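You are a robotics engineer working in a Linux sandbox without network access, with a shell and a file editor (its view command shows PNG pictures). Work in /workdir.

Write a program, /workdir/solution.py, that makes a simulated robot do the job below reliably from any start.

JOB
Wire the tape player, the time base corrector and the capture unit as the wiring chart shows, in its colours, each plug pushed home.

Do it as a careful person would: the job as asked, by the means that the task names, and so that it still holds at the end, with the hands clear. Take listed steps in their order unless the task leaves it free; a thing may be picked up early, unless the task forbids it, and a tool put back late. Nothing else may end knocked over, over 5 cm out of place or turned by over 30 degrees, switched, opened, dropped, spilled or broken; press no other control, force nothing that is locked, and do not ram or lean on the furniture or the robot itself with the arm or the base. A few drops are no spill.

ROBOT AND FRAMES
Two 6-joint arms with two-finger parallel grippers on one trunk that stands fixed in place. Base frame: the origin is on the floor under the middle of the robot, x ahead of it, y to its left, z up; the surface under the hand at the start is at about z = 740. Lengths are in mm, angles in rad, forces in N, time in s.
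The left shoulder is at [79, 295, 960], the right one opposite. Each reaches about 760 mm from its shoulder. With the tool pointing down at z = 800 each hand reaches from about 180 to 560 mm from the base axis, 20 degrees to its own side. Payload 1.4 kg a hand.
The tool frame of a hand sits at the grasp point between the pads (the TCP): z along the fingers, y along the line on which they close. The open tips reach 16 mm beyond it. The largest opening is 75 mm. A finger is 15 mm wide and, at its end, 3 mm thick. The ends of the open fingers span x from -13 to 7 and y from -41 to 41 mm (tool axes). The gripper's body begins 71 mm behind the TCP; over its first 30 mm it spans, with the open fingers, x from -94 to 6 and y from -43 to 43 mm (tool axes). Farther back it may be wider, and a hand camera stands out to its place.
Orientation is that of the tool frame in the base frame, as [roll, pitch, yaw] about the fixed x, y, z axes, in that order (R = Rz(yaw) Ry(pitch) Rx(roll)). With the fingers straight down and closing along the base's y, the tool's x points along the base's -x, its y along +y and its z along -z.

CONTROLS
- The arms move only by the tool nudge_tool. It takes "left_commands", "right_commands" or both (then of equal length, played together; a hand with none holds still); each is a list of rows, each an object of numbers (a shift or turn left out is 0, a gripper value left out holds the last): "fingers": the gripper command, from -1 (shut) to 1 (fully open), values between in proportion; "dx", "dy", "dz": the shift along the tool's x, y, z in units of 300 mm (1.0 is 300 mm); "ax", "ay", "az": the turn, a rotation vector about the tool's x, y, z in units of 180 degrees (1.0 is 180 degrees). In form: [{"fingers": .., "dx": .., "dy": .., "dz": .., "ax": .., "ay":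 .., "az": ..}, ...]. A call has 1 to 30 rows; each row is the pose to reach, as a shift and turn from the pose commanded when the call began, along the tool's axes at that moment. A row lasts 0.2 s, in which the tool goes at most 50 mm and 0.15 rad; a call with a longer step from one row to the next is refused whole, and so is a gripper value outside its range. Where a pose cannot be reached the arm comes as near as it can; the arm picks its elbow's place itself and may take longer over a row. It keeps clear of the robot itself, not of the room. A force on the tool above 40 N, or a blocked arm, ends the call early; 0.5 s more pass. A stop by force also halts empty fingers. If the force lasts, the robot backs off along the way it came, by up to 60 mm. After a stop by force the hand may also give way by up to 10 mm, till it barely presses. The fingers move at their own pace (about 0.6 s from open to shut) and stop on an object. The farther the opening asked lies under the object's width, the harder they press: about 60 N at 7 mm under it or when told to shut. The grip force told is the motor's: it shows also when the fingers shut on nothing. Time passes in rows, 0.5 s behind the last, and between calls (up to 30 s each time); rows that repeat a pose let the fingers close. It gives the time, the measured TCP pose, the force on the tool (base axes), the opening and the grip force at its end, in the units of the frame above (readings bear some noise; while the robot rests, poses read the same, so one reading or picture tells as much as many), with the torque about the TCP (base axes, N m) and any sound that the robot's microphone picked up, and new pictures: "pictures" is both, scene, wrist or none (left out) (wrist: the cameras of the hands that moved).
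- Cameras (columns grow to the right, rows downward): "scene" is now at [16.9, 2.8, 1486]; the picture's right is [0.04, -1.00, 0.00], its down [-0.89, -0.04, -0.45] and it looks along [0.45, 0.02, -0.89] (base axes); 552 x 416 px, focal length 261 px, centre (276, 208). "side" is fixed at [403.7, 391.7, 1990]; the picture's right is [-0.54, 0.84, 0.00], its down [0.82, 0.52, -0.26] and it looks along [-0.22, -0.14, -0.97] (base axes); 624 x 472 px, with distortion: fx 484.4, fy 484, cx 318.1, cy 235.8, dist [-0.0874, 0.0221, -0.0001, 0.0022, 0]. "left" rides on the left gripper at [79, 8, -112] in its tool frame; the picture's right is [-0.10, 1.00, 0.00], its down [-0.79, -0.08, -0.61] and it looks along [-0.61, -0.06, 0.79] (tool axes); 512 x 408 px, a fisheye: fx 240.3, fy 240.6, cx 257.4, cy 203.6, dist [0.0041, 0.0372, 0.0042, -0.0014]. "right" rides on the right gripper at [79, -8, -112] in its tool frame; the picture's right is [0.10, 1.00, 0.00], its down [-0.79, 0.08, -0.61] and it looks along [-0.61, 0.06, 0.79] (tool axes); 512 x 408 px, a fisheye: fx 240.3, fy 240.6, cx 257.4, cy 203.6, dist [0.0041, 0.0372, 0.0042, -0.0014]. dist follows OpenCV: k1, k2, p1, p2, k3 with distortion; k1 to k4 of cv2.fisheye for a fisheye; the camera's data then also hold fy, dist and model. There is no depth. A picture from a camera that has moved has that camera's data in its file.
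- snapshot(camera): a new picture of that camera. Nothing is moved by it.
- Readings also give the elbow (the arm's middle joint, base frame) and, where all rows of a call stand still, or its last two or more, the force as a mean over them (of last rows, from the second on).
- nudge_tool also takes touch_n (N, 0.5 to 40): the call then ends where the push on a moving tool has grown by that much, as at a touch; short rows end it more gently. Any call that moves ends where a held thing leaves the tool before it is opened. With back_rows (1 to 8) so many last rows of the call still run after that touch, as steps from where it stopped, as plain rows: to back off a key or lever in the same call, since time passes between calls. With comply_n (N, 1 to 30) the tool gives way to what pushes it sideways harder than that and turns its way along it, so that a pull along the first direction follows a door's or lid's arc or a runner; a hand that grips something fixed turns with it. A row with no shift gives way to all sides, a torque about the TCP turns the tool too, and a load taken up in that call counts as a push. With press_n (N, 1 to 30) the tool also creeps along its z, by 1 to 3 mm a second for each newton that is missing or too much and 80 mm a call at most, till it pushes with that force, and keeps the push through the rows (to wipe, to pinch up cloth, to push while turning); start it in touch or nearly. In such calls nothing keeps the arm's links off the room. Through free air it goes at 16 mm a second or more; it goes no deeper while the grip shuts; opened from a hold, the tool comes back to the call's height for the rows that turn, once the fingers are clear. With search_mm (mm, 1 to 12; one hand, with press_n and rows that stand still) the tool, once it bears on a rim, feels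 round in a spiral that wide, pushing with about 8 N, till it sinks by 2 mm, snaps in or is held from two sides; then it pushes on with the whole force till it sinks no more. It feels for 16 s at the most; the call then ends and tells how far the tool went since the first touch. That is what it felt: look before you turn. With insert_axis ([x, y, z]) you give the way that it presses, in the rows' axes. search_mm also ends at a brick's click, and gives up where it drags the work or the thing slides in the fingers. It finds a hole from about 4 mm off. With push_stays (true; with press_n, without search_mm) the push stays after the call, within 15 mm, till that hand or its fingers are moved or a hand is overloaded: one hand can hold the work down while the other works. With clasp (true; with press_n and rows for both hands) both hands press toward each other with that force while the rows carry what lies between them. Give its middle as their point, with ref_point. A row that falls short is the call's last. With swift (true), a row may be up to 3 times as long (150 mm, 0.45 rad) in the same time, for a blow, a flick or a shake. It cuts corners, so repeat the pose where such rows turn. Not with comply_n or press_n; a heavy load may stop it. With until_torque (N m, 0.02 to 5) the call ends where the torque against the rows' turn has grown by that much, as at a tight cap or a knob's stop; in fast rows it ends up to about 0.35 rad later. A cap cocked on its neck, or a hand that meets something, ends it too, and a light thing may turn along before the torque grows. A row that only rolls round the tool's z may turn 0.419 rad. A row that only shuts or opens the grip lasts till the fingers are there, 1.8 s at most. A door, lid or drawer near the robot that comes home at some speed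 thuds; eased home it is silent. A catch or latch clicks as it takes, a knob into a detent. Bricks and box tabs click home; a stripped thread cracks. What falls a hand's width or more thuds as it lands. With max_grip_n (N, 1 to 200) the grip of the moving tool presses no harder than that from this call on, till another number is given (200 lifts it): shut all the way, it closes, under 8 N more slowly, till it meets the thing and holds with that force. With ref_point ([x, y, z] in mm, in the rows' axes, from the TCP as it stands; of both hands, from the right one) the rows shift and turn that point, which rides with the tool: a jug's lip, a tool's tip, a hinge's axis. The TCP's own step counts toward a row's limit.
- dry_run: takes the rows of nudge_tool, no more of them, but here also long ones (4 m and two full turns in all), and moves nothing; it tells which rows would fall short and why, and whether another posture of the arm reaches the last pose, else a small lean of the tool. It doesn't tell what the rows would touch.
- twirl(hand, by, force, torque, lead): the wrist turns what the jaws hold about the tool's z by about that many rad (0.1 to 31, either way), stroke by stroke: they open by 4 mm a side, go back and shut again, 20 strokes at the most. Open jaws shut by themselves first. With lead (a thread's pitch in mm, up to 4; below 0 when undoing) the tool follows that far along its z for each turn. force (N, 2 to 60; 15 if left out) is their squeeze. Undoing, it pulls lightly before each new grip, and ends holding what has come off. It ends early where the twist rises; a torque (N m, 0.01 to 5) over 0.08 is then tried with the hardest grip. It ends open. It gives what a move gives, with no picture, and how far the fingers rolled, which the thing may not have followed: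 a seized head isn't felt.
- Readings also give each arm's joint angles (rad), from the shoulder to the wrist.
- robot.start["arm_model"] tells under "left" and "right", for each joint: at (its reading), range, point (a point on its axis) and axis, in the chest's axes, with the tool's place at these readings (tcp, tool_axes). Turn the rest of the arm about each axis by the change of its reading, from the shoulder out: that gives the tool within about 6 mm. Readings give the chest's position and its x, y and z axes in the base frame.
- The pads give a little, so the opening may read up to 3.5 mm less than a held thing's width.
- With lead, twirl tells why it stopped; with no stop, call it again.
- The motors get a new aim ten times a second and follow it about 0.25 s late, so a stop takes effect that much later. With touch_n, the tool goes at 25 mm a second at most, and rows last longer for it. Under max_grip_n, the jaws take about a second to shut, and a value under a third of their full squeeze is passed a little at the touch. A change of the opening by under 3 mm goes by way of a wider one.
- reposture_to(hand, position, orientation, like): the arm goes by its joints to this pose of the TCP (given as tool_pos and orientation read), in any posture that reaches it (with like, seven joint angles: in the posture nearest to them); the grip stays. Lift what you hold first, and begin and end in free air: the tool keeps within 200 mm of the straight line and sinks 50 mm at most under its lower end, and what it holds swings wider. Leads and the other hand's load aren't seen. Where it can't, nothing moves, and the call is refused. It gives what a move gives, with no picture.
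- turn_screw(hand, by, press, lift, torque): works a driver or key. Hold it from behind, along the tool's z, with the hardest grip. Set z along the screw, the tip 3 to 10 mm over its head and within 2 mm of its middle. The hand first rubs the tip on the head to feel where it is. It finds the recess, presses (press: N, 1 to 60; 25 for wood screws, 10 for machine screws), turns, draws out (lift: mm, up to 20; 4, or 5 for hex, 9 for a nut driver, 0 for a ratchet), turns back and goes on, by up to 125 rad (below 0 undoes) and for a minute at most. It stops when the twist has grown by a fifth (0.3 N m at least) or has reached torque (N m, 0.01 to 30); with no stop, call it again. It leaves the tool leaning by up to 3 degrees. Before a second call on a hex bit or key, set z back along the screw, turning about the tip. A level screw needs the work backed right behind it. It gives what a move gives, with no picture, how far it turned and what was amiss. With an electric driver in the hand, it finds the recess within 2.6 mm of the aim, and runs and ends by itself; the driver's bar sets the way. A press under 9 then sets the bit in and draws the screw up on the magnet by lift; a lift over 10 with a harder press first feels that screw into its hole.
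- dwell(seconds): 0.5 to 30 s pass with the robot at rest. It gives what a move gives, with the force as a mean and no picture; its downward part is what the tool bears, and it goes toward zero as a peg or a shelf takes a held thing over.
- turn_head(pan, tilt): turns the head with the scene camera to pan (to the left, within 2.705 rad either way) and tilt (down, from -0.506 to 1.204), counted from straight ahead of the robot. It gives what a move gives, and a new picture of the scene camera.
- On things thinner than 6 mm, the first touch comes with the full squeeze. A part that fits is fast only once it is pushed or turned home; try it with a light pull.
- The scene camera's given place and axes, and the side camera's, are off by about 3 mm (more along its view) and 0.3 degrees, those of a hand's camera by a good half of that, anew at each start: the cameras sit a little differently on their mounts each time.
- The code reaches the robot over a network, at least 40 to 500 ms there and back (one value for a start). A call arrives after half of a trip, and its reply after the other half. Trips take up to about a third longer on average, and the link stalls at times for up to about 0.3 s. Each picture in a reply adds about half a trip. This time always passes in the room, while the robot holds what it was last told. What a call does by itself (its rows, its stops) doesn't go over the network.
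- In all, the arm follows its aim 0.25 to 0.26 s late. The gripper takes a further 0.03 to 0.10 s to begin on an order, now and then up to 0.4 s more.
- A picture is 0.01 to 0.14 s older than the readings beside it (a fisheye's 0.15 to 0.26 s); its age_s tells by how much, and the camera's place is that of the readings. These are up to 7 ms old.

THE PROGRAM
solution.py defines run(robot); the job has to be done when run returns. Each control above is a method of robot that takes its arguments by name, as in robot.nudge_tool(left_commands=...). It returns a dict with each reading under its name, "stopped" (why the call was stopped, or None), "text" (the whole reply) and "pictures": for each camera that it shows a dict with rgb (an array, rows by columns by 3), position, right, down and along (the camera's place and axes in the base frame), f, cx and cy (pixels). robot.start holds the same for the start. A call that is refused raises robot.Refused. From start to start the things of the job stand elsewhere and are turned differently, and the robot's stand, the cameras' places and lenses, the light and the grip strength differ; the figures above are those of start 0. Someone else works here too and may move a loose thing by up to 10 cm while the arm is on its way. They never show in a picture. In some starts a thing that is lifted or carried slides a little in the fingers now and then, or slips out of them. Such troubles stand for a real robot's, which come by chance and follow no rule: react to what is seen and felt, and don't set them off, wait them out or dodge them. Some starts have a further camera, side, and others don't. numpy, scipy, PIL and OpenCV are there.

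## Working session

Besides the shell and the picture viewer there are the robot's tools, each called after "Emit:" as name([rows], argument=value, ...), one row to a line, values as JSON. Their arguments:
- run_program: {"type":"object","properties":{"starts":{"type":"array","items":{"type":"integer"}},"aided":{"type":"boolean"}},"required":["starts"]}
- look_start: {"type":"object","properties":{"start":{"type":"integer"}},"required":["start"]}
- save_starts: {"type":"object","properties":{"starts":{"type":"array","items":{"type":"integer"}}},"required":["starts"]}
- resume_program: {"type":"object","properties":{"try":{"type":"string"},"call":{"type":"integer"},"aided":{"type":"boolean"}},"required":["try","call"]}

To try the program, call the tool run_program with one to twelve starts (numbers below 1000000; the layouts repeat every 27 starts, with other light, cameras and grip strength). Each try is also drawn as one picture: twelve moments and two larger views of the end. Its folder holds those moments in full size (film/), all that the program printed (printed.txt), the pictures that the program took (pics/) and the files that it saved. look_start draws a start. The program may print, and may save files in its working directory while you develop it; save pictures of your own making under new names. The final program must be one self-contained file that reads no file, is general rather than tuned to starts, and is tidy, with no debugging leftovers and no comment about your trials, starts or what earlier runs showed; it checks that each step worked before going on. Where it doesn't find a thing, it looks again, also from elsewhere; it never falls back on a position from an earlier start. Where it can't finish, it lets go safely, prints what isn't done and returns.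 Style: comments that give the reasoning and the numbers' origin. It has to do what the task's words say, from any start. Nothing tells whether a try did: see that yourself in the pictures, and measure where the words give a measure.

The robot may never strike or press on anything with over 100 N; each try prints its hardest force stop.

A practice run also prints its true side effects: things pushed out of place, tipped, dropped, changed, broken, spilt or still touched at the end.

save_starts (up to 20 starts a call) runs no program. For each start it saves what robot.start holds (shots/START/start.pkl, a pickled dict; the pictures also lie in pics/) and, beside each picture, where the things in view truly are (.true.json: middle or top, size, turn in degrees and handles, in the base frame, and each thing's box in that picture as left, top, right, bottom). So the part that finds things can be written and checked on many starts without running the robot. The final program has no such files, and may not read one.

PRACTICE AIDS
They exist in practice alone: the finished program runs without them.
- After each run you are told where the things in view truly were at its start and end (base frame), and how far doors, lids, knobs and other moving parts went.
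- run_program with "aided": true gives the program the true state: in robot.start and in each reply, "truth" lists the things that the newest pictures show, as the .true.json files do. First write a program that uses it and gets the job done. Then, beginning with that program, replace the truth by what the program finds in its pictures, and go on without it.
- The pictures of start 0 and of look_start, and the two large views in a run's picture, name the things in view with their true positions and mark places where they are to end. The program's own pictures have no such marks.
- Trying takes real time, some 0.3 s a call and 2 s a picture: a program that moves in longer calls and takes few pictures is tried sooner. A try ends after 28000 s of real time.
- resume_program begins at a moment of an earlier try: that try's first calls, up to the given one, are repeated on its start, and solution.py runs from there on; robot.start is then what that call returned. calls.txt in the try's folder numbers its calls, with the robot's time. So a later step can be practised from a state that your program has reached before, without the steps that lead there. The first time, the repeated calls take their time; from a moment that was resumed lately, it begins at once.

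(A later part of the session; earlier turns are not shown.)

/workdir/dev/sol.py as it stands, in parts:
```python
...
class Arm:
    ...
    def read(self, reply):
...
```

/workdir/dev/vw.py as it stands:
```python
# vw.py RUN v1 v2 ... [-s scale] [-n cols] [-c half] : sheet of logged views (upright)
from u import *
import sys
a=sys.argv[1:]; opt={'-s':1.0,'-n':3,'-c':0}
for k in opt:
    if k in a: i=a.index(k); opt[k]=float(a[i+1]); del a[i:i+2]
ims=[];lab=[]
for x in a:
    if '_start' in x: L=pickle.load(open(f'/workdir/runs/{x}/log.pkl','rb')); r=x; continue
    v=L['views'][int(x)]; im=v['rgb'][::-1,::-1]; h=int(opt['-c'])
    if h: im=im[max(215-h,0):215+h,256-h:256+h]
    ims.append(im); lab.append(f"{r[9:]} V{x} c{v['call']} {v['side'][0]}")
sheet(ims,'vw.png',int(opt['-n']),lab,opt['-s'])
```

Emit:
run_program(starts=[0,1,2,3,4,5,6,7,8,9,10,11], aided=true)

```text
start 0: the program ran to its end; ended at 1645 s after 689 calls; force stops 0; side effects: none; picture: runs/021_start0/film.png
truly, at the start (base frame, mm): white lead middle [275.0, 184.0, 744.0]; white plug middle [213.0, 368.0, 747.0], turned 13.0 degrees; white plug middle [255.0, 374.0, 747.0], turned 14.0 degrees; red lead middle [344.0, 38.0, 743.0]; red plug middle [286.0, -145.0, 747.0], turned -12.0 degrees; red plug middle [327.0, -155.0, 747.0], turned 162.0 degrees; yellow lead middle [315.0, 137.0, 743.0]; yellow plug middle [303.0, 267.0, 747.0], turned -2.0 degrees; yellow plug middle [340.0, 249.0, 747.0], turned -166.0 degrees; yellow lead middle [296.0, -243.0, 743.0]; yellow plug middle [312.0, -365.0, 747.0], turned 28.0 degrees; yellow plug middle [352.0, -353.0, 747.0], turned -171.0 degrees
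truly, at the end (base frame, mm): white lead middle [292.0, 63.0, 753.0]; white plug middle [431.0, 320.0, 776.0], turned 88.0 degrees; white plug middle [431.0, -170.0, 776.0], turned -90.0 degrees; red lead middle [298.0, 18.0, 755.0]; red plug middle [431.0, -221.0, 776.0], turned 90.0 degrees; red plug middle [431.0, 270.0, 776.0], turned 89.0 degrees; yellow lead middle [307.0, 75.0, 756.0]; yellow plug middle [421.0, 158.0, 776.0], turned -92.0 degrees; yellow plug middle [420.0, -11.0, 776.0], turned -146.0 degrees; yellow lead middle [307.0, -12.0, 757.0]; yellow plug middle [420.0, -107.0, 777.0], turned -63.0 degrees; yellow plug middle [421.0, 61.0, 775.0], turned -112.0 degrees; wiring chart middle [330.0, 689.0, 873.0], turned -77.0 degrees
All four leads are plugged home.

start 1: the program ran to its end; ended at 1443 s after 601 calls; force stops 0; side effects: none; picture: runs/021_start1/film.png
truly, at the start (base frame, mm): white lead middle [395.0, 85.0, 743.0]; white plug middle [323.0, 261.0, 747.0], turned -166.0 degrees; white plug middle [363.0, 278.0, 747.0], turned -164.0 degrees; red lead middle [452.0, -186.0, 745.0]; red plug middle [454.0, -374.0, 747.0], turned -175.0 degrees; red plug middle [492.0, -378.0, 747.0], turned -176.0 degrees; yellow lead middle [508.0, 123.0, 743.0]; yellow plug middle [482.0, 233.0, 747.0], turned -175.0 degrees; yellow plug middle [522.0, 247.0, 747.0], turned 37.0 degrees; yellow lead middle [422.0, -248.0, 743.0]; yellow plug middle [332.0, -335.0, 747.0], turned 142.0 degrees; yellow plug middle [370.0, -359.0, 747.0], turned 150.0 degrees; wiring chart middle [434.0, 634.0, 873.0], turned -78.0 degrees
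truly, at the end (base frame, mm): white lead middle [423.0, 24.0, 767.0]; white plug middle [531.0, -220.0, 776.0], turned -90.0 degrees; white plug middle [531.0, 270.0, 776.0], turned -90.0 degrees; red lead middle [430.0, -31.0, 759.0]; red plug middle [531.0, -271.0, 776.0], turned -90.0 degrees; red plug middle [531.0, 220.0, 776.0], turned -91.0 degrees; yellow lead middle [414.0, -4.0, 763.0]; yellow plug middle [521.0, -61.0, 776.0], turned 90.0 degrees; yellow plug middle [521.0, 108.0, 776.0], turned -91.0 degrees; yellow lead middle [408.0, -83.0, 755.0]; yellow plug middle [520.0, -157.0, 776.0], turned -91.0 degrees; yellow plug middle [521.0, 11.0, 776.0], turned 94.0 degrees; wiring chart middle [434.0, 634.0, 873.0], turned -78.0 degrees
All four leads are plugged home.

start 2: the program ran to its end; ended at 1528 s after 582 calls; force stops 0; side effects: dub lead white a on the floor; dub lead white b on the floor; picture: runs/021_start2/film.png
truly, at the start (base frame, mm): white lead middle [177.0, 263.0, 624.0]; white plug middle [247.0, 358.0, 751.0], turned -139.0 degrees; white plug middle [272.0, 309.0, 751.0], turned -79.0 degrees; red lead middle [407.0, -53.0, 742.0]; red plug middle [389.0, -245.0, 747.0], turned 21.0 degrees; red plug middle [431.0, -245.0, 747.0], turned 149.0 degrees; yellow lead middle [375.0, 214.0, 743.0]; yellow plug middle [408.0, 332.0, 747.0], turned -8.0 degrees; yellow plug middle [446.0, 314.0, 747.0], turned 146.0 degrees; yellow lead middle [366.0, -223.0, 743.0]; yellow plug middle [362.0, -334.0, 747.0], turned -9.0 degrees; yellow plug middle [403.0, -343.0, 747.0], turned 163.0 degrees
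truly, at the end (base frame, mm): white lead middle [199.0, 460.0, 2.0]; white plug middle [205.0, 244.0, 7.0], turned 157.0 degrees; white plug middle [-42.0, 437.0, 7.0], turned 99.0 degrees; red lead middle [344.0, 30.0, 753.0]; red plug middle [481.0, -221.0, 776.0], turned -89.0 degrees; red plug middle [481.0, 270.0, 776.0], turned -91.0 degrees; yellow lead middle [358.0, 71.0, 755.0]; yellow plug middle [471.0, 158.0, 776.0], turned -95.0 degrees; yellow plug middle [471.0, -11.0, 776.0], turned -90.0 degrees; yellow lead middle [362.0, -44.0, 757.0]; yellow plug middle [471.0, -107.0, 776.0], turned 90.0 degrees; yellow plug middle [471.0, 61.0, 775.0], turned 138.0 degrees; wiring chart middle [375.0, 685.0, 873.0], turned -78.0 degrees
Not done: no plug is home in player L OUT, capture L IN.

start 3: the program ran to its end; ended at 1350 s after 610 calls; force stops 1, the hardest at 207 N; side effects: none; picture: runs/021_start3/film.png
truly, at the start (base frame, mm): white lead middle [296.0, 28.0, 743.0]; white plug middle [252.0, 217.0, 747.0], turned 176.0 degrees; white plug middle [292.0, 220.0, 747.0], turned 173.0 degrees; red lead middle [345.0, -286.0, 742.0]; red plug middle [446.0, -451.0, 747.0], turned 53.0 degrees; red plug middle [479.0, -425.0, 747.0], turned -176.0 degrees; yellow lead middle [348.0, 103.0, 744.0]; yellow plug middle [386.0, 220.0, 747.0], turned -28.0 degrees; yellow plug middle [423.0, 201.0, 747.0], turned -29.0 degrees; yellow lead middle [312.0, -278.0, 743.0]; yellow plug middle [318.0, -401.0, 747.0], turned 20.0 degrees; yellow plug middle [358.0, -392.0, 747.0], turned -174.0 degrees
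truly, at the end (base frame, mm): white lead middle [349.0, -28.0, 761.0]; white plug middle [481.0, 220.0, 776.0], turned -89.0 degrees; white plug middle [481.0, -270.0, 776.0], turned 90.0 degrees; red lead middle [371.0, -90.0, 762.0]; red plug middle [481.0, -321.0, 776.0], turned 90.0 degrees; red plug middle [481.0, 170.0, 776.0], turned -90.0 degrees; yellow lead middle [358.0, -25.0, 753.0]; yellow plug middle [471.0, 58.0, 776.0], turned 87.0 degrees; yellow plug middle [471.0, -111.0, 776.0], turned -88.0 degrees; yellow lead middle [357.0, -121.0, 756.0]; yellow plug middle [471.0, -207.0, 776.0], turned -91.0 degrees; yellow plug middle [471.0, -39.0, 776.0], turned -89.0 degrees; wiring chart middle [374.0, 614.0, 873.0], turned -78.0 degrees
All four leads are plugged home.

start 4: the program ran to its end; ended at 1534 s after 662 calls; force stops 0; side effects: none; picture: runs/021_start4/film.png
truly, at the start (base frame, mm): white lead middle [382.0, 84.0, 742.0]; white plug middle [316.0, 265.0, 747.0], turned -173.0 degrees; white plug middle [356.0, 275.0, 747.0], turned -171.0 degrees; red lead middle [598.0, -225.0, 785.0]; red plug middle [517.0, -356.0, 747.0], turned 158.0 degrees; red plug middle [558.0, -372.0, 747.0], turned -23.0 degrees; yellow lead middle [478.0, 144.0, 743.0]; yellow plug middle [436.0, 260.0, 747.0], turned 28.0 degrees; yellow plug middle [478.0, 267.0, 747.0], turned -178.0 degrees; yellow lead middle [298.0, -116.0, 743.0]; yellow plug middle [300.0, -239.0, 747.0], turned 36.0 degrees; yellow plug middle [341.0, -232.0, 747.0], turned -175.0 degrees; wiring chart middle [434.0, 634.0, 873.0], turned -78.0 degrees
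truly, at the end (base frame, mm): white lead middle [403.0, 23.0, 760.0]; white plug middle [531.0, 270.0, 776.0], turned 90.0 degrees; white plug middle [531.0, -220.0, 776.0], turned 90.0 degrees; red lead middle [401.0, -23.0, 753.0]; red plug middle [531.0, -271.0, 776.0], turned 90.0 degrees; red plug middle [531.0, 220.0, 776.0], turned 91.0 degrees; yellow lead middle [408.0, 26.0, 754.0]; yellow plug middle [521.0, 108.0, 776.0], turned -91.0 degrees; yellow plug middle [520.0, -61.0, 776.0], turned 94.0 degrees; yellow lead middle [406.0, -75.0, 755.0]; yellow plug middle [520.0, -157.0, 775.0], turned -105.0 degrees; yellow plug middle [521.0, 11.0, 776.0], turned 97.0 degrees; wiring chart middle [434.0, 634.0, 873.0], turned -78.0 degrees
All four leads are plugged home.

start 5: the program ran to its end; ended at 2130 s after 886 calls; force stops 3, the hardest at 51 N; side effects: none; picture: runs/021_start5/film.png
truly, at the start (base frame, mm): white lead middle [307.0, 59.0, 744.0]; white plug middle [277.0, 251.0, 747.0], turned -15.0 degrees; white plug middle [318.0, 250.0, 748.0], turned -24.0 degrees; red lead middle [502.0, -169.0, 778.0]; red plug middle [404.0, -282.0, 747.0], turned 69.0 degrees; red plug middle [439.0, -307.0, 747.0], turned -35.0 degrees; yellow lead middle [317.0, 225.0, 743.0]; yellow plug middle [360.0, 340.0, 747.0], turned -22.0 degrees; yellow plug middle [397.0, 319.0, 747.0], turned 146.0 degrees; yellow lead middle [314.0, -81.0, 743.0]; yellow plug middle [227.0, -169.0, 747.0], turned 144.0 degrees; yellow plug middle [262.0, -192.0, 747.0], turned -27.0 degrees
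truly, at the end (base frame, mm): white lead middle [351.0, 74.0, 767.0]; white plug middle [428.0, 320.0, 776.0], turned -89.0 degrees; white plug middle [431.0, -170.0, 776.0], turned -89.0 degrees; red lead middle [386.0, 81.0, 778.0]; red plug middle [431.0, -221.0, 776.0], turned -106.0 degrees; red plug middle [430.0, 271.0, 776.0], turned -92.0 degrees; yellow lead middle [311.0, 90.0, 756.0]; yellow plug middle [421.0, 158.0, 776.0], turned -88.0 degrees; yellow plug middle [420.0, -11.0, 776.0], turned 94.0 degrees; yellow lead middle [317.0, -31.0, 792.0]; yellow plug middle [421.0, -107.0, 776.0], turned -92.0 degrees; yellow plug middle [421.0, 61.0, 776.0], turned -88.0 degrees; wiring chart middle [323.0, 675.0, 873.0], turned -78.0 degrees
All four leads are plugged home.

start 6: the program ran to its end; ended at 1389 s after 644 calls; force stops 0; side effects: none; picture: runs/021_start6/film.png
truly, at the start (base frame, mm): white lead middle [304.0, 80.0, 742.0]; white plug middle [304.0, 273.0, 747.0], turned 168.0 degrees; white plug middle [346.0, 269.0, 747.0], turned 169.0 degrees; red lead middle [406.0, 22.0, 743.0]; red plug middle [400.0, -171.0, 747.0], turned -57.0 degrees; red plug middle [442.0, -168.0, 747.0], turned 149.0 degrees; yellow lead middle [485.0, 116.0, 743.0]; yellow plug middle [444.0, 232.0, 747.0], turned 27.0 degrees; yellow plug middle [485.0, 239.0, 747.0], turned -179.0 degrees; yellow lead middle [397.0, -208.0, 743.0]; yellow plug middle [356.0, -325.0, 747.0], turned 6.0 degrees; yellow plug middle [398.0, -331.0, 747.0], turned 160.0 degrees
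truly, at the end (base frame, mm): white lead middle [399.0, 69.0, 758.0]; white plug middle [531.0, 320.0, 776.0], turned 92.0 degrees; white plug middle [531.0, -170.0, 776.0], turned -93.0 degrees; red lead middle [393.0, 24.0, 753.0]; red plug middle [531.0, -221.0, 776.0], turned 90.0 degrees; red plug middle [531.0, 270.0, 776.0], turned 91.0 degrees; yellow lead middle [416.0, 81.0, 757.0]; yellow plug middle [521.0, -11.0, 776.0], turned 89.0 degrees; yellow plug middle [521.0, 158.0, 776.0], turned 101.0 degrees; yellow lead middle [406.0, -19.0, 758.0]; yellow plug middle [521.0, -107.0, 776.0], turned -91.0 degrees; yellow plug middle [521.0, 61.0, 776.0], turned -90.0 degrees; wiring chart middle [434.0, 684.0, 873.0], turned -78.0 degrees
All four leads are plugged home.

start 7: the program ran to its end; ended at 1477 s after 602 calls; force stops 0; side effects: dub lead white a on the floor; dub lead white b on the floor; picture: runs/021_start7/film.png
truly, at the start (base frame, mm): white lead middle [354.0, -47.0, 742.0]; white plug middle [269.0, 127.0, 747.0], turned -167.0 degrees; white plug middle [309.0, 141.0, 747.0], turned -165.0 degrees; red lead middle [312.0, -159.0, 743.0]; red plug middle [390.0, -336.0, 747.0], turned -155.0 degrees; red plug middle [428.0, -314.0, 747.0], turned -13.0 degrees; yellow lead middle [447.0, 74.0, 743.0]; yellow plug middle [376.0, 174.0, 747.0], turned 43.0 degrees; yellow plug middle [414.0, 192.0, 747.0], turned -163.0 degrees; yellow lead middle [348.0, -298.0, 743.0]; yellow plug middle [278.0, -398.0, 747.0], turned -15.0 degrees; yellow plug middle [317.0, -419.0, 747.0], turned -23.0 degrees
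truly, at the end (base frame, mm): white lead middle [220.0, 153.0, 6.0]; white plug middle [208.0, 151.0, 7.0], turned 98.0 degrees; white plug middle [12.0, 340.0, 7.0], turned 32.0 degrees; red lead middle [350.0, -128.0, 755.0]; red plug middle [481.0, 120.0, 776.0], turned 90.0 degrees; red plug middle [481.0, -371.0, 776.0], turned -92.0 degrees; yellow lead middle [357.0, -76.0, 756.0]; yellow plug middle [471.0, 8.0, 776.0], turned -102.0 degrees; yellow plug middle [471.0, -161.0, 776.0], turned 89.0 degrees; yellow lead middle [356.0, -175.0, 763.0]; yellow plug middle [471.0, -257.0, 776.0], turned 89.0 degrees; yellow plug middle [471.0, -89.0, 776.0], turned -87.0 degrees; wiring chart middle [381.0, 533.0, 873.0], turned -78.0 degrees
Not done: no plug is home in player L OUT, capture L IN.

start 8: the program ran to its end; ended at 1302 s after 602 calls; force stops 0; side effects: none; picture: runs/021_start8/film.png
truly, at the start (base frame, mm): white lead middle [289.0, 43.0, 742.0]; white plug middle [224.0, 225.0, 747.0], turned -175.0 degrees; white plug middle [265.0, 235.0, 747.0], turned -171.0 degrees; red lead middle [385.0, -260.0, 743.0]; red plug middle [386.0, -434.0, 747.0], turned -16.0 degrees; red plug middle [396.0, -453.0, 747.0], turned -27.0 degrees; yellow lead middle [375.0, 25.0, 743.0]; yellow plug middle [333.0, 140.0, 747.0], turned 28.0 degrees; yellow plug middle [374.0, 148.0, 747.0], turned -179.0 degrees; yellow lead middle [227.0, -363.0, 743.0]; yellow plug middle [271.0, -478.0, 747.0], turned 39.0 degrees; yellow plug middle [307.0, -457.0, 747.0], turned -156.0 degrees
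truly, at the end (base frame, mm): white lead middle [293.0, -80.0, 757.0]; white plug middle [431.0, -320.0, 776.0], turned 90.0 degrees; white plug middle [431.0, 170.0, 776.0], turned -90.0 degrees; red lead middle [313.0, -110.0, 761.0]; red plug middle [431.0, -371.0, 776.0], turned 89.0 degrees; red plug middle [431.0, 120.0, 776.0], turned -85.0 degrees; yellow lead middle [311.0, -75.0, 764.0]; yellow plug middle [421.0, 8.0, 776.0], turned -90.0 degrees; yellow plug middle [420.0, -161.0, 776.0], turned 91.0 degrees; yellow lead middle [306.0, -164.0, 761.0]; yellow plug middle [421.0, -257.0, 776.0], turned -91.0 degrees; yellow plug middle [421.0, -89.0, 776.0], turned -119.0 degrees; wiring chart middle [327.0, 538.0, 873.0], turned -78.0 degrees
All four leads are plugged home.

start 9: the program ran to its end; ended at 3122 s after 1549 calls; force stops 0; side effects: none; picture: runs/021_start9/film.png
truly, at the start (base frame, mm): white lead middle [377.0, 153.0, 744.0]; white plug middle [318.0, 337.0, 747.0], turned 7.0 degrees; white plug middle [360.0, 345.0, 747.0], turned 11.0 degrees; red lead middle [459.0, 63.0, 742.0]; red plug middle [421.0, -123.0, 747.0], turned 1.0 degrees; red plug middle [463.0, -131.0, 747.0], turned 2.0 degrees; yellow lead middle [412.0, 141.0, 745.0]; yellow plug middle [445.0, 262.0, 747.0], turned -26.0 degrees; yellow plug middle [483.0, 239.0, 747.0], turned -21.0 degrees; yellow lead middle [434.0, -200.0, 743.0]; yellow plug middle [427.0, -292.0, 747.0], turned -30.0 degrees; yellow plug middle [462.0, -315.0, 747.0], turned 142.0 degrees
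truly, at the end (base frame, mm): white lead middle [435.0, 133.0, 755.0]; white plug middle [531.0, 370.0, 776.0], turned -89.0 degrees; white plug middle [531.0, -120.0, 776.0], turned -89.0 degrees; red lead middle [466.0, 105.0, 766.0]; red plug middle [531.0, -171.0, 776.0], turned -87.0 degrees; red plug middle [531.0, 320.0, 776.0], turned 90.0 degrees; yellow lead middle [462.0, 206.0, 760.0]; yellow plug middle [460.0, 367.0, 756.0], turned 41.0 degrees; yellow plug middle [521.0, 39.0, 776.0], turned -90.0 degrees; yellow lead middle [459.0, 93.0, 775.0]; yellow plug middle [521.0, 208.0, 776.0], turned 90.0 degrees; yellow plug middle [520.0, -57.0, 776.0], turned 86.0 degrees; wiring chart middle [434.0, 734.0, 873.0], turned -78.0 degrees
Not done: no plug is home in corrector VIDEO OUT.

start 10: the program ran to its end; ended at 1555 s after 691 calls; force stops 0; side effects: none; picture: runs/021_start10/film.png
truly, at the start (base frame, mm): white lead middle [275.0, 112.0, 742.0]; white plug middle [277.0, 305.0, 747.0], turned 166.0 degrees; white plug middle [319.0, 300.0, 747.0], turned 169.0 degrees; red lead middle [443.0, -74.0, 742.0]; red plug middle [411.0, -250.0, 747.0], turned -16.0 degrees; red plug middle [449.0, -267.0, 747.0], turned 152.0 degrees; yellow lead middle [367.0, 250.0, 743.0]; yellow plug middle [376.0, 373.0, 747.0], turned 11.0 degrees; yellow plug middle [417.0, 362.0, 747.0], turned 155.0 degrees; yellow lead middle [368.0, -163.0, 743.0]; yellow plug middle [322.0, -278.0, 747.0], turned -4.0 degrees; yellow plug middle [363.0, -287.0, 747.0], turned 161.0 degrees
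truly, at the end (base frame, mm): white lead middle [350.0, 64.0, 770.0]; white plug middle [481.0, 320.0, 776.0], turned -89.0 degrees; white plug middle [481.0, -170.0, 776.0], turned -90.0 degrees; red lead middle [383.0, 45.0, 762.0]; red plug middle [481.0, -221.0, 776.0], turned 88.0 degrees; red plug middle [481.0, 270.0, 776.0], turned 90.0 degrees; yellow lead middle [358.0, 75.0, 755.0]; yellow plug middle [471.0, 158.0, 776.0], turned -88.0 degrees; yellow plug middle [471.0, -11.0, 776.0], turned -88.0 degrees; yellow lead middle [356.0, -18.0, 758.0]; yellow plug middle [471.0, -107.0, 776.0], turned -91.0 degrees; yellow plug middle [471.0, 61.0, 776.0], turned 92.0 degrees; wiring chart middle [384.0, 684.0, 873.0], turned -78.0 degrees
All four leads are plugged home.

start 11: the program ran to its end; ended at 1626 s after 608 calls; force stops 0; side effects: dub lead white a on the floor; dub lead white b on the floor; picture: runs/021_start11/film.png
truly, at the start (base frame, mm): white lead middle [324.0, 93.0, 742.0]; white plug middle [270.0, 279.0, 747.0], turned -177.0 degrees; white plug middle [311.0, 286.0, 747.0], turned -175.0 degrees; red lead middle [454.0, -245.0, 742.0]; red plug middle [424.0, -435.0, 747.0], turned 136.0 degrees; red plug middle [465.0, -437.0, 747.0], turned 173.0 degrees; yellow lead middle [396.0, 131.0, 743.0]; yellow plug middle [354.0, 246.0, 747.0], turned 28.0 degrees; yellow plug middle [396.0, 253.0, 747.0], turned -179.0 degrees; yellow lead middle [271.0, -236.0, 743.0]; yellow plug middle [258.0, -358.0, 747.0], turned 11.0 degrees; yellow plug middle [299.0, -356.0, 747.0], turned 177.0 degrees
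truly, at the end (base frame, mm): white lead middle [258.0, -301.0, 4.0]; red lead middle [357.0, -75.0, 756.0]; red plug middle [481.0, 170.0, 776.0], turned -90.0 degrees; red plug middle [481.0, -321.0, 776.0], turned -91.0 degrees; yellow lead middle [357.0, -26.0, 755.0]; yellow plug middle [471.0, 58.0, 776.0], turned -77.0 degrees; yellow plug middle [471.0, -111.0, 776.0], turned 79.0 degrees; yellow lead middle [356.0, -122.0, 757.0]; yellow plug middle [471.0, -207.0, 776.0], turned -91.0 degrees; yellow plug middle [470.0, -39.0, 776.0], turned 67.0 degrees; wiring chart middle [384.0, 584.0, 873.0], turned -78.0 degrees
Not done: no plug is home in player L OUT, capture L IN.
```

```bash
cd /workdir/dev; for n in 3 2 7 11 5; do ./t.sh 021_start$n 2300; done
```

```text
021_start3 FAULTS dangle 1 drop 2 rise |5y^ ok |3y ok
[92] 4y s607,126 h-77 q0.91 R^ FORCE207@100 FAULT dangle x2 x2 home FAULT forced HAUL 4 right to 4 None POP@183 home |6y ok
[254] 1r s607,9 h-52 q0.89 R^ (0,35,18)@12>330,172,h64 FAULT drop [ 439.72 -344.63 
[298] 1r s555,33 h49 q0.88 R^ (-20,35,10)@12>330,172,h64 w16 failed
[323] 1r s555,34 h48 q0.87 R^ (0,35,0)@-12>330,172,h64 w7 w7
[366] 1r s20,165 h10 q0.92 L (0,15,0)@12>356,247,h64 |1r ok |8r ok
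[479] 7w s-12,82 h70 q0.93 L^ (0,35,0)@12>352,-203,h-36 |7w ok |0w ok
021_start2 FAULTS dangle 0 drop 2 carry
[10] 5y s7,43 h64 q0.88 L^ (0,35,-10)@12>325,25,h-65 FAULT dangle THUD, THUD@30
[46] 5y s310,148 h-39 q0.93 R home FAULT real HAUL 5 right to 5 None POP@109 home |3y ok |4y^ ok |6y ok
[271] 1r s548,50 h-82 q0.87 R^ (0,35,0)@12>350,225,h65 FAULT drop [362.8   80.74 97 THUD@295
[308] 1r s254,78 h64 q0.90 L (155,-8,0)@12>350,275,h65 |1r ok |8r ok
[435] 7w s419,29 h-83 q0.75 L (0,35,10)@-12>376,-50,h-65 gone
[462] 7w s254,33 h-83 q0.72 L^ (0,35,18)@-12>351,-200,h-65 gone
[487] 7w s604,-43 h-61 q0.70 R (0,-8,0)@12>351,-200,h-65 gone
[511] 7w s138,139 h-49 q0.70 L^ gone
021_start7 FAULTS dangle 3 drop 1 top
[13] 5y s-19,68 h111 q0.91 L^ (-25,15,0)@12>398,-22,h-65 |5y ok |3y ok
[126] 4y s585,166 h-114 q0.91 R^ FAULT drop [ 352.2  -437.12  THUD@142 lost |4y^ ok |6y ok |1r^ ok |8r ok
[329] 7w s36,174 h106 q0.94 L^ (-25,-8,0)@12>353,126,h0 FAULT dangle BODY@344 THUD@369
[402] 7w s246,175 h-78 q0.71 R (0,-8,0)@12>330,-323,h-65 gone
[437] 7w s601,-43 h-63 q0.72 R (-20,-8,10)@12>330,-323,h-65 gone
[474] 7w s256,26 h-86 q0.70 R (180,-8,-18)@-12>330,-323,h-65 gone
[509] 7w s420,27 h-79 q0.71 R (180,-8,-18)@-12>400,-223,h-65 gone
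021_start11 FAULTS dangle 3 drop 0 secon |5y^ ok
[52] 3y s115,117 h54 q0.90 L FAULT drop [384.75  55.44 81 THUD@72 lost |3y ok |4y^ ok |6y ok |1r^ ok |8r ok
[293] 7w s-53,172 h104 q0.95 L^ (-25,35,0)@12>380,-150,h0 FAULT dangle
[333] 7w s376,156 h2 q0.87 R (0,15,0)@12>354,-300,h-65 THUD@351
[382] 7w s603,-43 h-61 q0.73 R (-25,-8,0)@12>353,-301,h-65 gone
[415] 7w s418,28 h-88 q0.72 L (0,35,18)@-12>379,-151,h-35 gone
[450] 7w s280,166 h62 q0.73 R gone
[485] 7w s255,28 h-93 q0.71 R (200,-8,-18)@-12>353,-301,h-65 failed
[518] 7w s328,21 h-74 q0.73 L (0,35,10)@-12r-2>379,-152,h-35 gone
021_start5 FAULTS dangle 3 drop 2 top
[10] 5y s2,41 h62 q0.91 L^ (0,35,-10)@12>300,23,h-65
[40] 5y s303,124 h-62 q0.91 L x-2 x-2 home |3y ok
[149] 4y s508,172 h-126 q0.94 R^ (20,-8,-18)@22>325,-176,h65 SLIP@161 SLIP@161 w0 failed
[170] 4y s505,179 h-124 q0.94 R^ (20,-8,-18)@22>325,-151,h65 BODY@186 THUD@203 |4y ok
[266] 6y s282,169 h167 q0.74 R (0,15,0)@12>300,-126,h-65 gone HAUL 4 left to 4 None POP@300 home
[334] 6y s506,128 h-71 q0.90 L x-11 partly PUSHED 6 0.86 home
[408] 1r s575,24 h-121 q0.85 R^ (20,-8,18)@12>301,74,h-0 FAULT drop [ 319.17 -240.61  THUD@426
[449] 1r s575,15 h76 q0.85 R^ (0,35,0)@-12>301,274,h65 w3 w1 failed
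[481] 1r s574,17 h70 q0.83 R^ (0,35,0)@-12>276,274,h65 w3 w1 failed
[509] 1r s573,14 h-115 q0.81 R^ (12,15,0)@44>326,74,h35 gone
[525] 1r s572,15 h68 q0.85 R^ (0,35,0)@-12>276,274,h65 w3 w1 failed
[559] 1r s612,-60 h-137 q0.85 R^ (25,-8,0)@12>301,74,h-0 |1r ok |8r ok
[683] 7w s104,125 h72 q0.82 L^ FAULT dangle FORCE51@700 FORCE50@707 FORCE42@709 lost
[717] 7w s187,103 h36 q0.82 R x-31 partly PUSHED 7 0.41 home FAULT forced HAUL 7 left to 7 None w0
[802] 0w s98,166 h97 q0.93 L (180,-8,0)@12>302,299,h65 |0w ok
```

```bash
cd /workdir/dev; cat > sq.sh <<'E'
#!/bin/bash
# sq.sh RUN from to pattern [width]
awk -F'[][ ]' -v a=$2 -v b=$3 '$2>=a && $2<=b' /workdir/runs/$1/notes.txt | grep "$4" | sed 's/  */ /g; s/\[ /[/g' | cut -c1-${5:-150}
E
chmod +x sq.sh; ./sq.sh 021_start3 92 106 "" 190
```

```text
[92 196s] look right 5 tcp [341.28 -311.64 902.53] V16
[92 196s] survey [351.52 -307.23 775. ] [<yellow [310.1 -383.2 747. ] h-82.9 p0.0 s0.92>, <yellow [350.8 -373.5 747. ] h-82.9 p0.0 s0.91>, <yellow [286.6 -15.1 747. ] h-124.3 p0.0 s0.70>]
[92 196s] PLAN 4 <yellow [350.5 -374.4 747. ] h-77.0 p0.0 s0.91> [607. 126.] right [0. 35. 0.] 7.50 None room 6.00 HOIST
[92 196s] way 810 False room 74.76 miss 0.00 jump 0.10
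[93 205s] send right 19 slack [0.21 1.8 1.17 -1.36 1.32 0.44] F [0.5 -1.5 1.2] w 28.30 None
[94 207s] send right 8 slack [0.43 1.65 0.96 0.67 1.29 0.76] F [-0.4 -1. 1. ] w 28.30 None
[95 207s] look right 0 tcp [350.62 -374.64 853.92] V17
[95 207s] hover <yellow [350.5 -374.4 747. ] h-77.0 p0.0 s0.91> [<yellow [351.2 -376.9 747. ] h-77.1 p0.0 s0.92>, <yellow [310. -386.4 747. ] h-77.1 p0.0 s0.92>]
[96 210s] send right 7 slack [0.27 0.68 1.22 -1.63 0.79 0.4 ] F [0.6 -1.3 1. ] w 28.30 None
[96 210s] off [-1.17 -0.05 -1.76] [-0.06 0.59 -0.25]
[97 210s] look right 0 tcp [349.59 -376.9 779.69] V18
[97 210s] low <yellow [350.8 -375.2 747.6] h-77.8 p2.0 s0.92> 0.43
[98 213s] send right 8 slack [0.28 1.45 0.74 -0.77 -1.03 -0.91] F [-0.5 0.3 0.6] w 28.30 None
[98 213s] off [1.2 -0.14 0.84] [-0.07 -0.59 -0.28]
[99 215s] send right 7 slack [0.27 1.74 0.85 -1.67 -1.09 -0.95] F [0.3 -0.3 4.2] w 28.40 None
[99 215s] down [0.13 0.41 -0.62] [0.3 -0.3 4.2]
[100 217s] TEXT stopped in row 1 (right hand): the force on the tool passed its limit at 207 N (the readings are from after the stop); the commanded pose is now the measured one
[100 217s] send right 3 slack [0. 0. 0. 0. 0. 0.] F [0.5 0.2 0.4] w 13.50 stopped in row 1 (right hand): the force on the tool passed its limit at 207 N (the readings are from after the stop
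[100 217s] grip 13.50
[101 218s] send right 2 slack [0.24 0.02 -0.02 -0. 0.12 0.05] F [-0.9 1.3 0.3] w 13.50 None
[102 220s] send right 3 slack [0.25 -0.01 0.04 -0.1 0.1 -0.07] F [-0.5 0.7 0.9] w 12.40 None
[102 220s] grip 12.40
[103 221s] send right 2 slack [0.1 0.01 -0.06 0.04 -0. -0.02] F [0.5 0.8 1.2] w 12.40 None
[104 221s] look right 0 tcp [351.39 -373.72 759.3 ] V19
[104 221s] HELD [6.16 0. 10.06] [-0.81 -0. 0.59] [4.96 -0.39 9.3 ] 12.40
[105 225s] send right 13 slack [1.16 -1.46 -1.87 1.86 1.58 0.61] F [-0.3 -0.1 -1.8] w 12.40 None
[105 225s] FAULT dangle
[106 229s] send right 18 slack [0.68 -0.36 0.97 -1.41 1.42 -1.85] F [1.1 1.8 1.8] w 12.40 None
```

```bash
cd /workdir/runs; for f in 01[4-9]_*/notes.txt 02*/notes.txt; do grep -B2 -A2 "TEXT.*passed its limit at" $f | python3 -c "
import sys,re
L=sys.stdin.read().splitlines()
for i,l in enumerate(L):
    if 'TEXT' in l and 'passed its limit at' in l:
        ctx=' || '.join(re.sub(r' +',' ',x.split('] ',1)[1])[:60] for x in (L[i-1],L[i+2]) if '] ' in x) if i+2<len(L) else ''
        print('$f'[:-10],l.split(']')[0],re.search(r'row (\d+)',l).group(1),re.search(r'limit at (\d+)',l).group(1),'N',ctx)
"; done; cd ../dev; python vw.py 021_start3 17 18 19 -c 130 -s 1.9
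```

```text
016_start1 [12 37s 5 46 N hover <yellow [525.8 237.2 747. ] h109.5 p0.0 s0.86> [<yello ||  off [-2.44 -1.1 58.94] [ 0.25 -1.47 -0.08]
016_start1 [15 42s 8 40 N  way 810 False room 10.24 miss 0.00 jump 0.10 || look left 4 tcp [503.59 244.2 837.83] V5
016_start1 [19 50s 4 40 N hover <yellow [527.1 236.6 747. ] h110.3 p0.0 s0.89> [<yello ||  off [ 0.28 3.79 57.36] [-0.08 0.12 1.07]
016_start11 [86 186s 6 40 N low <yellow [ 293.8 -338.3 747.6] h-67.7 p0.0 s0.87> 0.21 ||  off [-3.69 -1.26 2.82] [-0.44 0.98 0.28]
016_start11 [120 253s 1 40 N down [-0.44 -2.99 2.34] || grip 12.70
016_start11 [208 404s 6 40 N  press (1, 2) tip [ -6.19 -28.15 21.84] F [-4.6 -0.2 -0.9] ||  rub tip [ -7.78 -25.32 9.43] F [ 1. -0.3 -0.1]
016_start11 [228 434s 7 40 N  press (1, 2) tip [ -8.92 -28.08 16.78] F [-4.1 -1.6 -0.8] ||  rub tip [ -8.8 -26.97 10.04] F [ 0.3 -0.4 -0.5]
016_start2 [595 1487s 1 40 N down [-4.16 -5.56 8.67] || grip 4.90
016_start2 [870 2248s 1 40 N down [ 3.32 3.53 17.38] || grip 5.80
016_start2 [973 2531s 8 42 N low <white [488. 193.2 739.5] h-0.9 p0.0 s0.67> 0.91 ||  off [ 0.21 3.22 26.42] [ 1.06 -3. -1.79]
016_start2 [1011 2620s 1 42 N down [-2.62 -1.52 13.57] || grip 9.90
016_start2 [1219 3191s 1 40 N down [-1.14 -2.48 6.82] || grip 11.90
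016_start2 [1319 3470s 1 40 N down [-7.77 -3.47 19.05] || grip 15.00
016_start2 [1388 3657s 1 40 N down [-1.33 -1.37 12.3 ] || grip 11.40
016_start2 [1657 4407s 8 44 N low <white [487.8 197.5 740.4] h-7.6 p0.0 s0.65> 0.53 ||  off [-4.92 3.09 27.68] [ 0.08 -0.11 0.73]
016_start2 [1692 4495s 1 40 N down [-0.21 0.09 6.88] || grip 0.00
016_start2 [2422 6522s 8 43 N low <white [488.2 197.5 740.5] h-5.0 p0.0 s0.67> 0.35 ||  off [-4.49 1.18 24.47] [0.46 0.25 0.88]
016_start2 [2459 6611s 1 40 N down [-2.59 -2.57 9.03] || grip 14.00
016_start2 [2500 6714s 1 40 N down [-5.73 -6.27 6.32] || grip 0.10
016_start3 [84 188s 1 40 N  TEXT heard: thud || grip 1.90
016_start3 [1428 3621s 4 49 N  off [ 10.81 -10.45 57.3 ] [ 1.8 -5.61 -0.61] ||  off [ 10.78 -10.06 57.18] [ 2.03 -5.84 -0.63]
016_start6 [565 1433s 8 43 N low <white [542.6 197.9 738.8] h-10.7 p0.0 s0.64> 0.34 ||  off [-6.13 -0.03 32.24] [-0.75 -0.14 0.41]
016_start6 [798 2071s 1 40 N down [-1.45 4.19 18.97] || grip 12.50
016_start6 [1159 3045s 1 40 N down [ 2.74 4.55 24.91] || grip 14.70
016_start6 [1491 3970s 1 40 N down [-0.79 -0.97 14.4 ] || grip 13.70
016_start6 [1976 5276s 6 40 N low <white [538.4 173.4 741.9] h-4.9 p0.0 s0.67> 1.91 ||  off [-2.84 2.76 27.85] [ 0.53 -0.22 0.22]
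016_start6 [2167 5800s 1 40 N down [-1.79 2.61 12.11] || grip 12.80
016_start6 [2252 6028s 1 40 N down [-2.87 0.84 26. ] || grip 9.60
016_start7 [782 1561s 8 40 N send right 22 slack [-1.16 -4.22 1.64 10.5 9.05 -0.59] F [ 1 || LAID <yellow [378.7 14.3 860.9] h6.6 p5.7 s0.00> 2.80
016_start8 [111 220s 8 40 N low <yellow [ 301.7 -444.5 745.3] h-59.3 p0.0 s0.93> 0.79 ||  off [-2.94 -0.07 0.26] [-0.02 0.48 -0.89]
017_start16 [343 649s 1 40 N down [-0.57 -1.13 0.71] [-6.1 0.6 15.8] || grip 18.00
017_start22 [391 738s 1 40 N down [-0.58 -1.68 -0.6 ] [-4.2 4.9 19. ] || grip 20.40
017_start23 [452 1013s 4 46 N hover <white [185.7 289.2 747. ] h95.3 p0.0 s0.91> [<white [ ||  off [-13.29 1.35 68.12] [-0.76 5.14 -0.07]
017_start3 [104 217s 1 40 N down [ 0.23 1.39 -1.6 ] [0.2 1.3 5. ] || grip 17.30
017_start3 [392 792s 6 40 N low <white [228.1 218.4 743.6] h81.6 p0.0 s0.87> 0.89 ||  off [-8.42 3.24 -1.18] [1.24 2.33 0.23]
017_start5 [59 150s 3 48 N  off [ 2.35 -1.23 40.76] [-0.19 -1.19 -0.56] ||  off [ 1.97 -1.85 42.38] [-0.66 -1.24 -0.69]
017_start5 [61 154s 10 44 N low <yellow [424.1 52.4 743.7] h-81.6 p0.0 s0.89> 0.58 ||  off [ 0.87 -5.17 66.48] [-0.74 -1.86 -1.35]
017_start5 [63 162s 15 41 N send right 20 slack [-0.11 4.79 1.38 -4.69 -1.95 -0.15] F [- || down [-5.19 -2.38 69.14] [-3.4 -2. 7.7]
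017_start5 [78 204s 3 57 N  off [-3.19 0.37 34.13] [-0.32 -0.23 0.18] ||  off [-3.58 -0.72 39.75] [-0.83 -0.17 0.02]
017_start5 [80 207s 10 41 N low <yellow [419.5 42.8 742.6] h-81.2 p2.0 s0.89> 1.85 ||  off [-4.12 1.54 65.29] [-1.25 -0.26 0.22]
017_start5 [82 215s 8 41 N send left 21 slack [-0. 5.28 1.33 -5.31 0.97 -0.96] F [-16.2 || down [-2.02 -3.44 68.35] [-5. 1.3 8.1]
017_start5 [103 268s 13 40 N low <yellow [421.5 52.2 744.3] h-81.4 p0.0 s0.90> 3.04 ||  off [20.81 15.22 64.02] [ 4.96 -6.61 -1.01]
017_start5 [120 330s 7 40 N hover <yellow [420.5 45.8 747. ] h-82.1 p0.0 s0.91> [<yellow ||  off [-1.11 3.5 15.82] [ 0.55 0.49 -0.19]
017_start5 [142 384s 4 40 N hover <yellow [418.6 46.6 747. ] h-82.8 p0.0 s0.91> [<yellow ||  off [ 6.59 -0.69 44.74] [-0.52 -0.83 -0.86]
017_start5 [144 388s 11 40 N low <yellow [422.9 50. 747.2] h-81.8 p0.0 s0.89> 1.00 ||  off [ 5.74 0.36 63.31] [ 0.87 -2.23 -1. ]
017_start5 [146 396s 13 40 N send right 20 slack [-0.04 4.55 1.47 -2.69 -1.5 -0.08] F [-9 || down [ 13.11 -11.94 66.75] [ 0. -0.1 0.8]
019_start43 [320 643s 1 40 N down [-6.38 -6.33 -1.35] [-15.1 7.1 33.7] || grip 17.40
020_start27 [124 292s 4 40 N NOSNAP panel -6.2 end -10.7 [ -3.53 -10.89 9.34] ||  back [-0.03 5.1 3.87] F [-2.1 -3.4 0.1]
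020_start27 [154 346s 7 40 N  press (1, 2) tip [60.47 4.67 42.27] F [-3.6 -3.7 0.1] ||  rub tip [ 89.43 59.88 -50.7 ] F [-0.5 -0.1 -0.9]
021_start3 [100 217s 1 207 N down [ 0.13 0.41 -0.62] [ 0.3 -0.3 4.2] || grip 13.50
021_start5 [700 1704s 13 51 N FAULT dangle || PROBE TOP [141. 102. 942.] [('w', 84, 169, 747, 30.0, 90), (
021_start5 [707 1716s 3 50 N  TEXT left hand out of reach, approached as far as the arm c || PROBE LOW [141. 110. 945.] [('w', 84, 170, 747, 31.0, 90), (
021_start5 [709 1720s 10 42 N  way 950 False room 95.97 miss 0.01 jump 0.12 || OUTCOME lost
```

View /workdir/dev/v/vw.png

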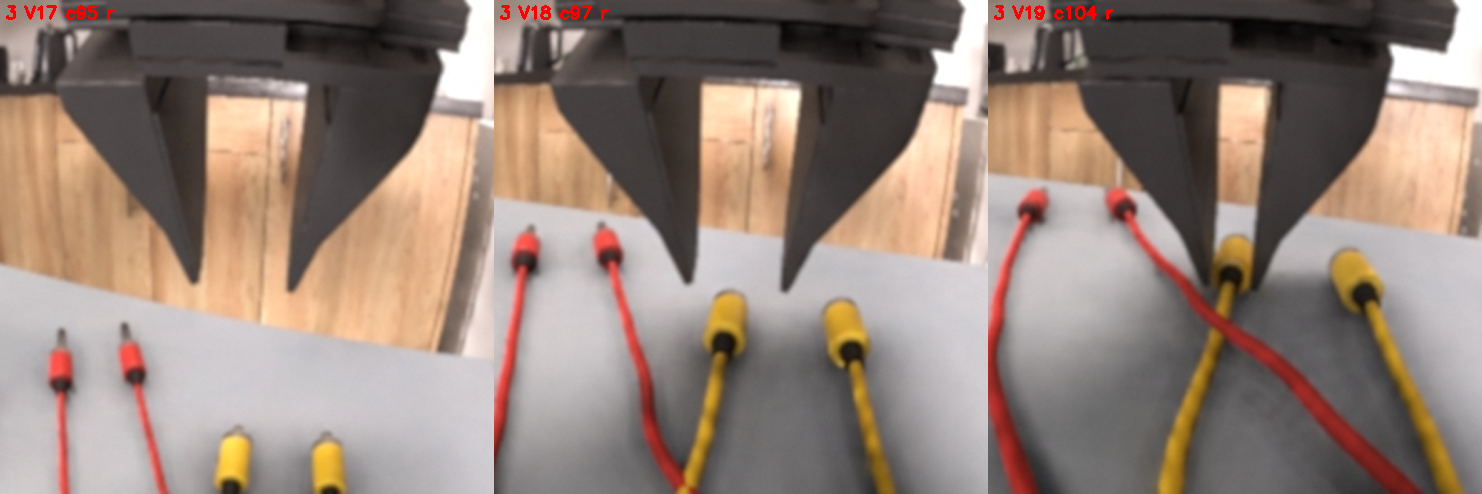

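```bash
cd /workdir/dev; ./t.sh 021_start9 3800; ./sq.sh 021_start5 835 900 "LAND\|press\|rub\|HOME\|INSPECT\|TEXT\|OUTC" 110
```

```text
021_start9 FAULTS dangle 3 drop 1 rise |5y^ ok |3y ok
[89] 4y s679,71 h-123 q0.89 R^ (12,15,0)@12>379,-2,h65 FAULT drop [ 508.91 -283.71  THUD@108
[133] 4y s681,112 h-154 q0.87 R (180,15,0)@12>377,-253,h-65 w15
[159] 4y s643,156 h-80 q0.88 R w16 failed
[176] 4y s644,157 h-83 q0.89 R (0,15,0)@-12>379,-2,h65 w3 |4y ok
[253] 6y s326,126 h-29 q0.84 R x-2 x-3 home
[332] 1r s487,73 h-100 q0.91 R^ (25,35,0)@12>381,172,h35 |1r ok |8r ok
[468] 7w s29,97 h113 q0.90 L^ (-25,35,0)@12>404,-128,h-65 FAULT dangle POP@494
[515] 7w s501,121 h-68 q0.89 R w15 lost SLIP@551 SLIP@551
[556] 7w s491,50 h-37 q0.88 R home FAULT forced HAUL 7 left to 7 None POP@616 x1 missed |7w ok
[696] 0w s260,123 h-66 q0.84 L POP@716 x2 x3 x2 x2 missed
[810] 0w s36,67 h-24 q0.76 L (-20,35,18)@12>382,323,h65 gone HAUL 7 left to 7 None POP@836 home
[883] 0w s102,140 h19 q0.79 L gone POP@919 PUSHED 3 3.09 home
[953] 5y s198,33 h14 q0.89 L (-20,35,18)@12>450,47,h-65
[974] 5y s326,79 h-35 q0.92 L x-10 home HAUL 7 left to 7 None POP@1050 home
[1093] 0w s163,119 h-2 q0.80 L gone HAUL 7 left to 7 None POP@1126 x1 x-0 x-2 x-0 x-1 missed |7w ok
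[1292] 0w s164,124 h-12 q0.80 L POP, POP@1313 x-2 x-2 x-29 partly PUSHED 0 1.54 home
[1438] 5y s254,86 h-35 q0.91 L POP@1451 home
[1474] 3y s235,39 h89 q0.83 L (0,-8,-10)@12>407,272,h64 |3y ok
[855 2061s] LAND 0 0 0 tip [1.3 2.08 -6.67] held [4.49 0.28 4.12]
[856 2062s] press (1, 2) tip [2.43 1.98 -6.26] F [-1.9 -0.1 1.8]
[857 2069s] rub tip [-0.6 -3.01 3.86] F [-1.3 -2.4 -6.8]
[858 2070s] press (6,) tip [-0.78 -6.93 3.14] F [-6.2 -2. -2.2]
[859 2072s] press (6,) tip [-0.4 -12.84 2.29] F [-8.2 -0.4 1.5]
[860 2073s] press (6,) tip [-0.95 -17.28 2.31] F [-11. -1.2 4.1]
[861 2075s] press (6,) tip [-1.01 -18.38 1.92] F [-12.9 -2.6 7. ]
[862 2076s] press (9,) tip [-1.26 -19.72 2.29] F [-15.9 -1.3 8. ]
[863 2078s] press (12,) tip [-1.42 -23.27 3.04] F [-15.6 -2. 4. ]
[864 2079s] press (12,) tip [-1.52 -25.9 3.15] F [-15.4 -1.9 5.1]
[865 2080s] press (12,) tip [-1.33 -27.63 2.97] F [-18.3 -2.4 5.3]
[866 2082s] press (12,) tip [-1.14 -27.89 2.92] F [-18.7 -1.6 5.9]
[867 2083s] press (15,) tip [-1.15 -30.33 3.96] F [-20.1 -2. 5.2]
[868 2085s] press (15,) tip [-1.34 -29.97 3.56] F [-22.6 -1.4 6.3]
[869 2087s] TEXT stopped in row 3 (left hand): the arm was blocked; the commanded pose is now the measured one
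[869 2087s] press (18,) tip [0.15 -26.21 1.2 ] F [-1.8 -2. 3.7]
[870 2089s] TEXT heard: snap
[870 2089s] TEXT stopped in row 7 (left hand): the arm was blocked; the commanded pose is now the measured one
[870 2089s] press (21,) tip [-0.5 -27.21 1.35] F [-1.8 -1.3 3. ]
[871 2092s] TEXT stopped in row 7 (left hand): the arm was blocked; the commanded pose is now the measured one
[871 2092s] press (np.int64(21),) tip [-0.24 -27.14 1.7 ] F [-1.2 -1.5 0.1]
[871 2092s] HOME 0 white left panel 2.5 end -26.8
[871 2092s] OUTCOME home
[876 2101s] INSPECT 0 4 ring False score 0.74 0 1.30 V144
[876 2101s] INSPECT 1 4 ring False score 0.67 -2 -1.07 V144
[878 2105s] INSPECT 3 6 ring False score 0.90 -1 -1.03 V145
[878 2105s] INSPECT 4 6 ring False score 0.78 -3 -1.30 V145
[883 2120s] INSPECT 5 6 ring False score 0.89 1 -1.09 V146
[883 2120s] INSPECT 6 6 ring False score 0.68 -3 -1.32 V146
[885 2124s] INSPECT 7 4 ring False score 0.78 -2 -1.24 V147
[885 2124s] INSPECT 8 4 ring False score 0.72 1 -1.52 V147
```

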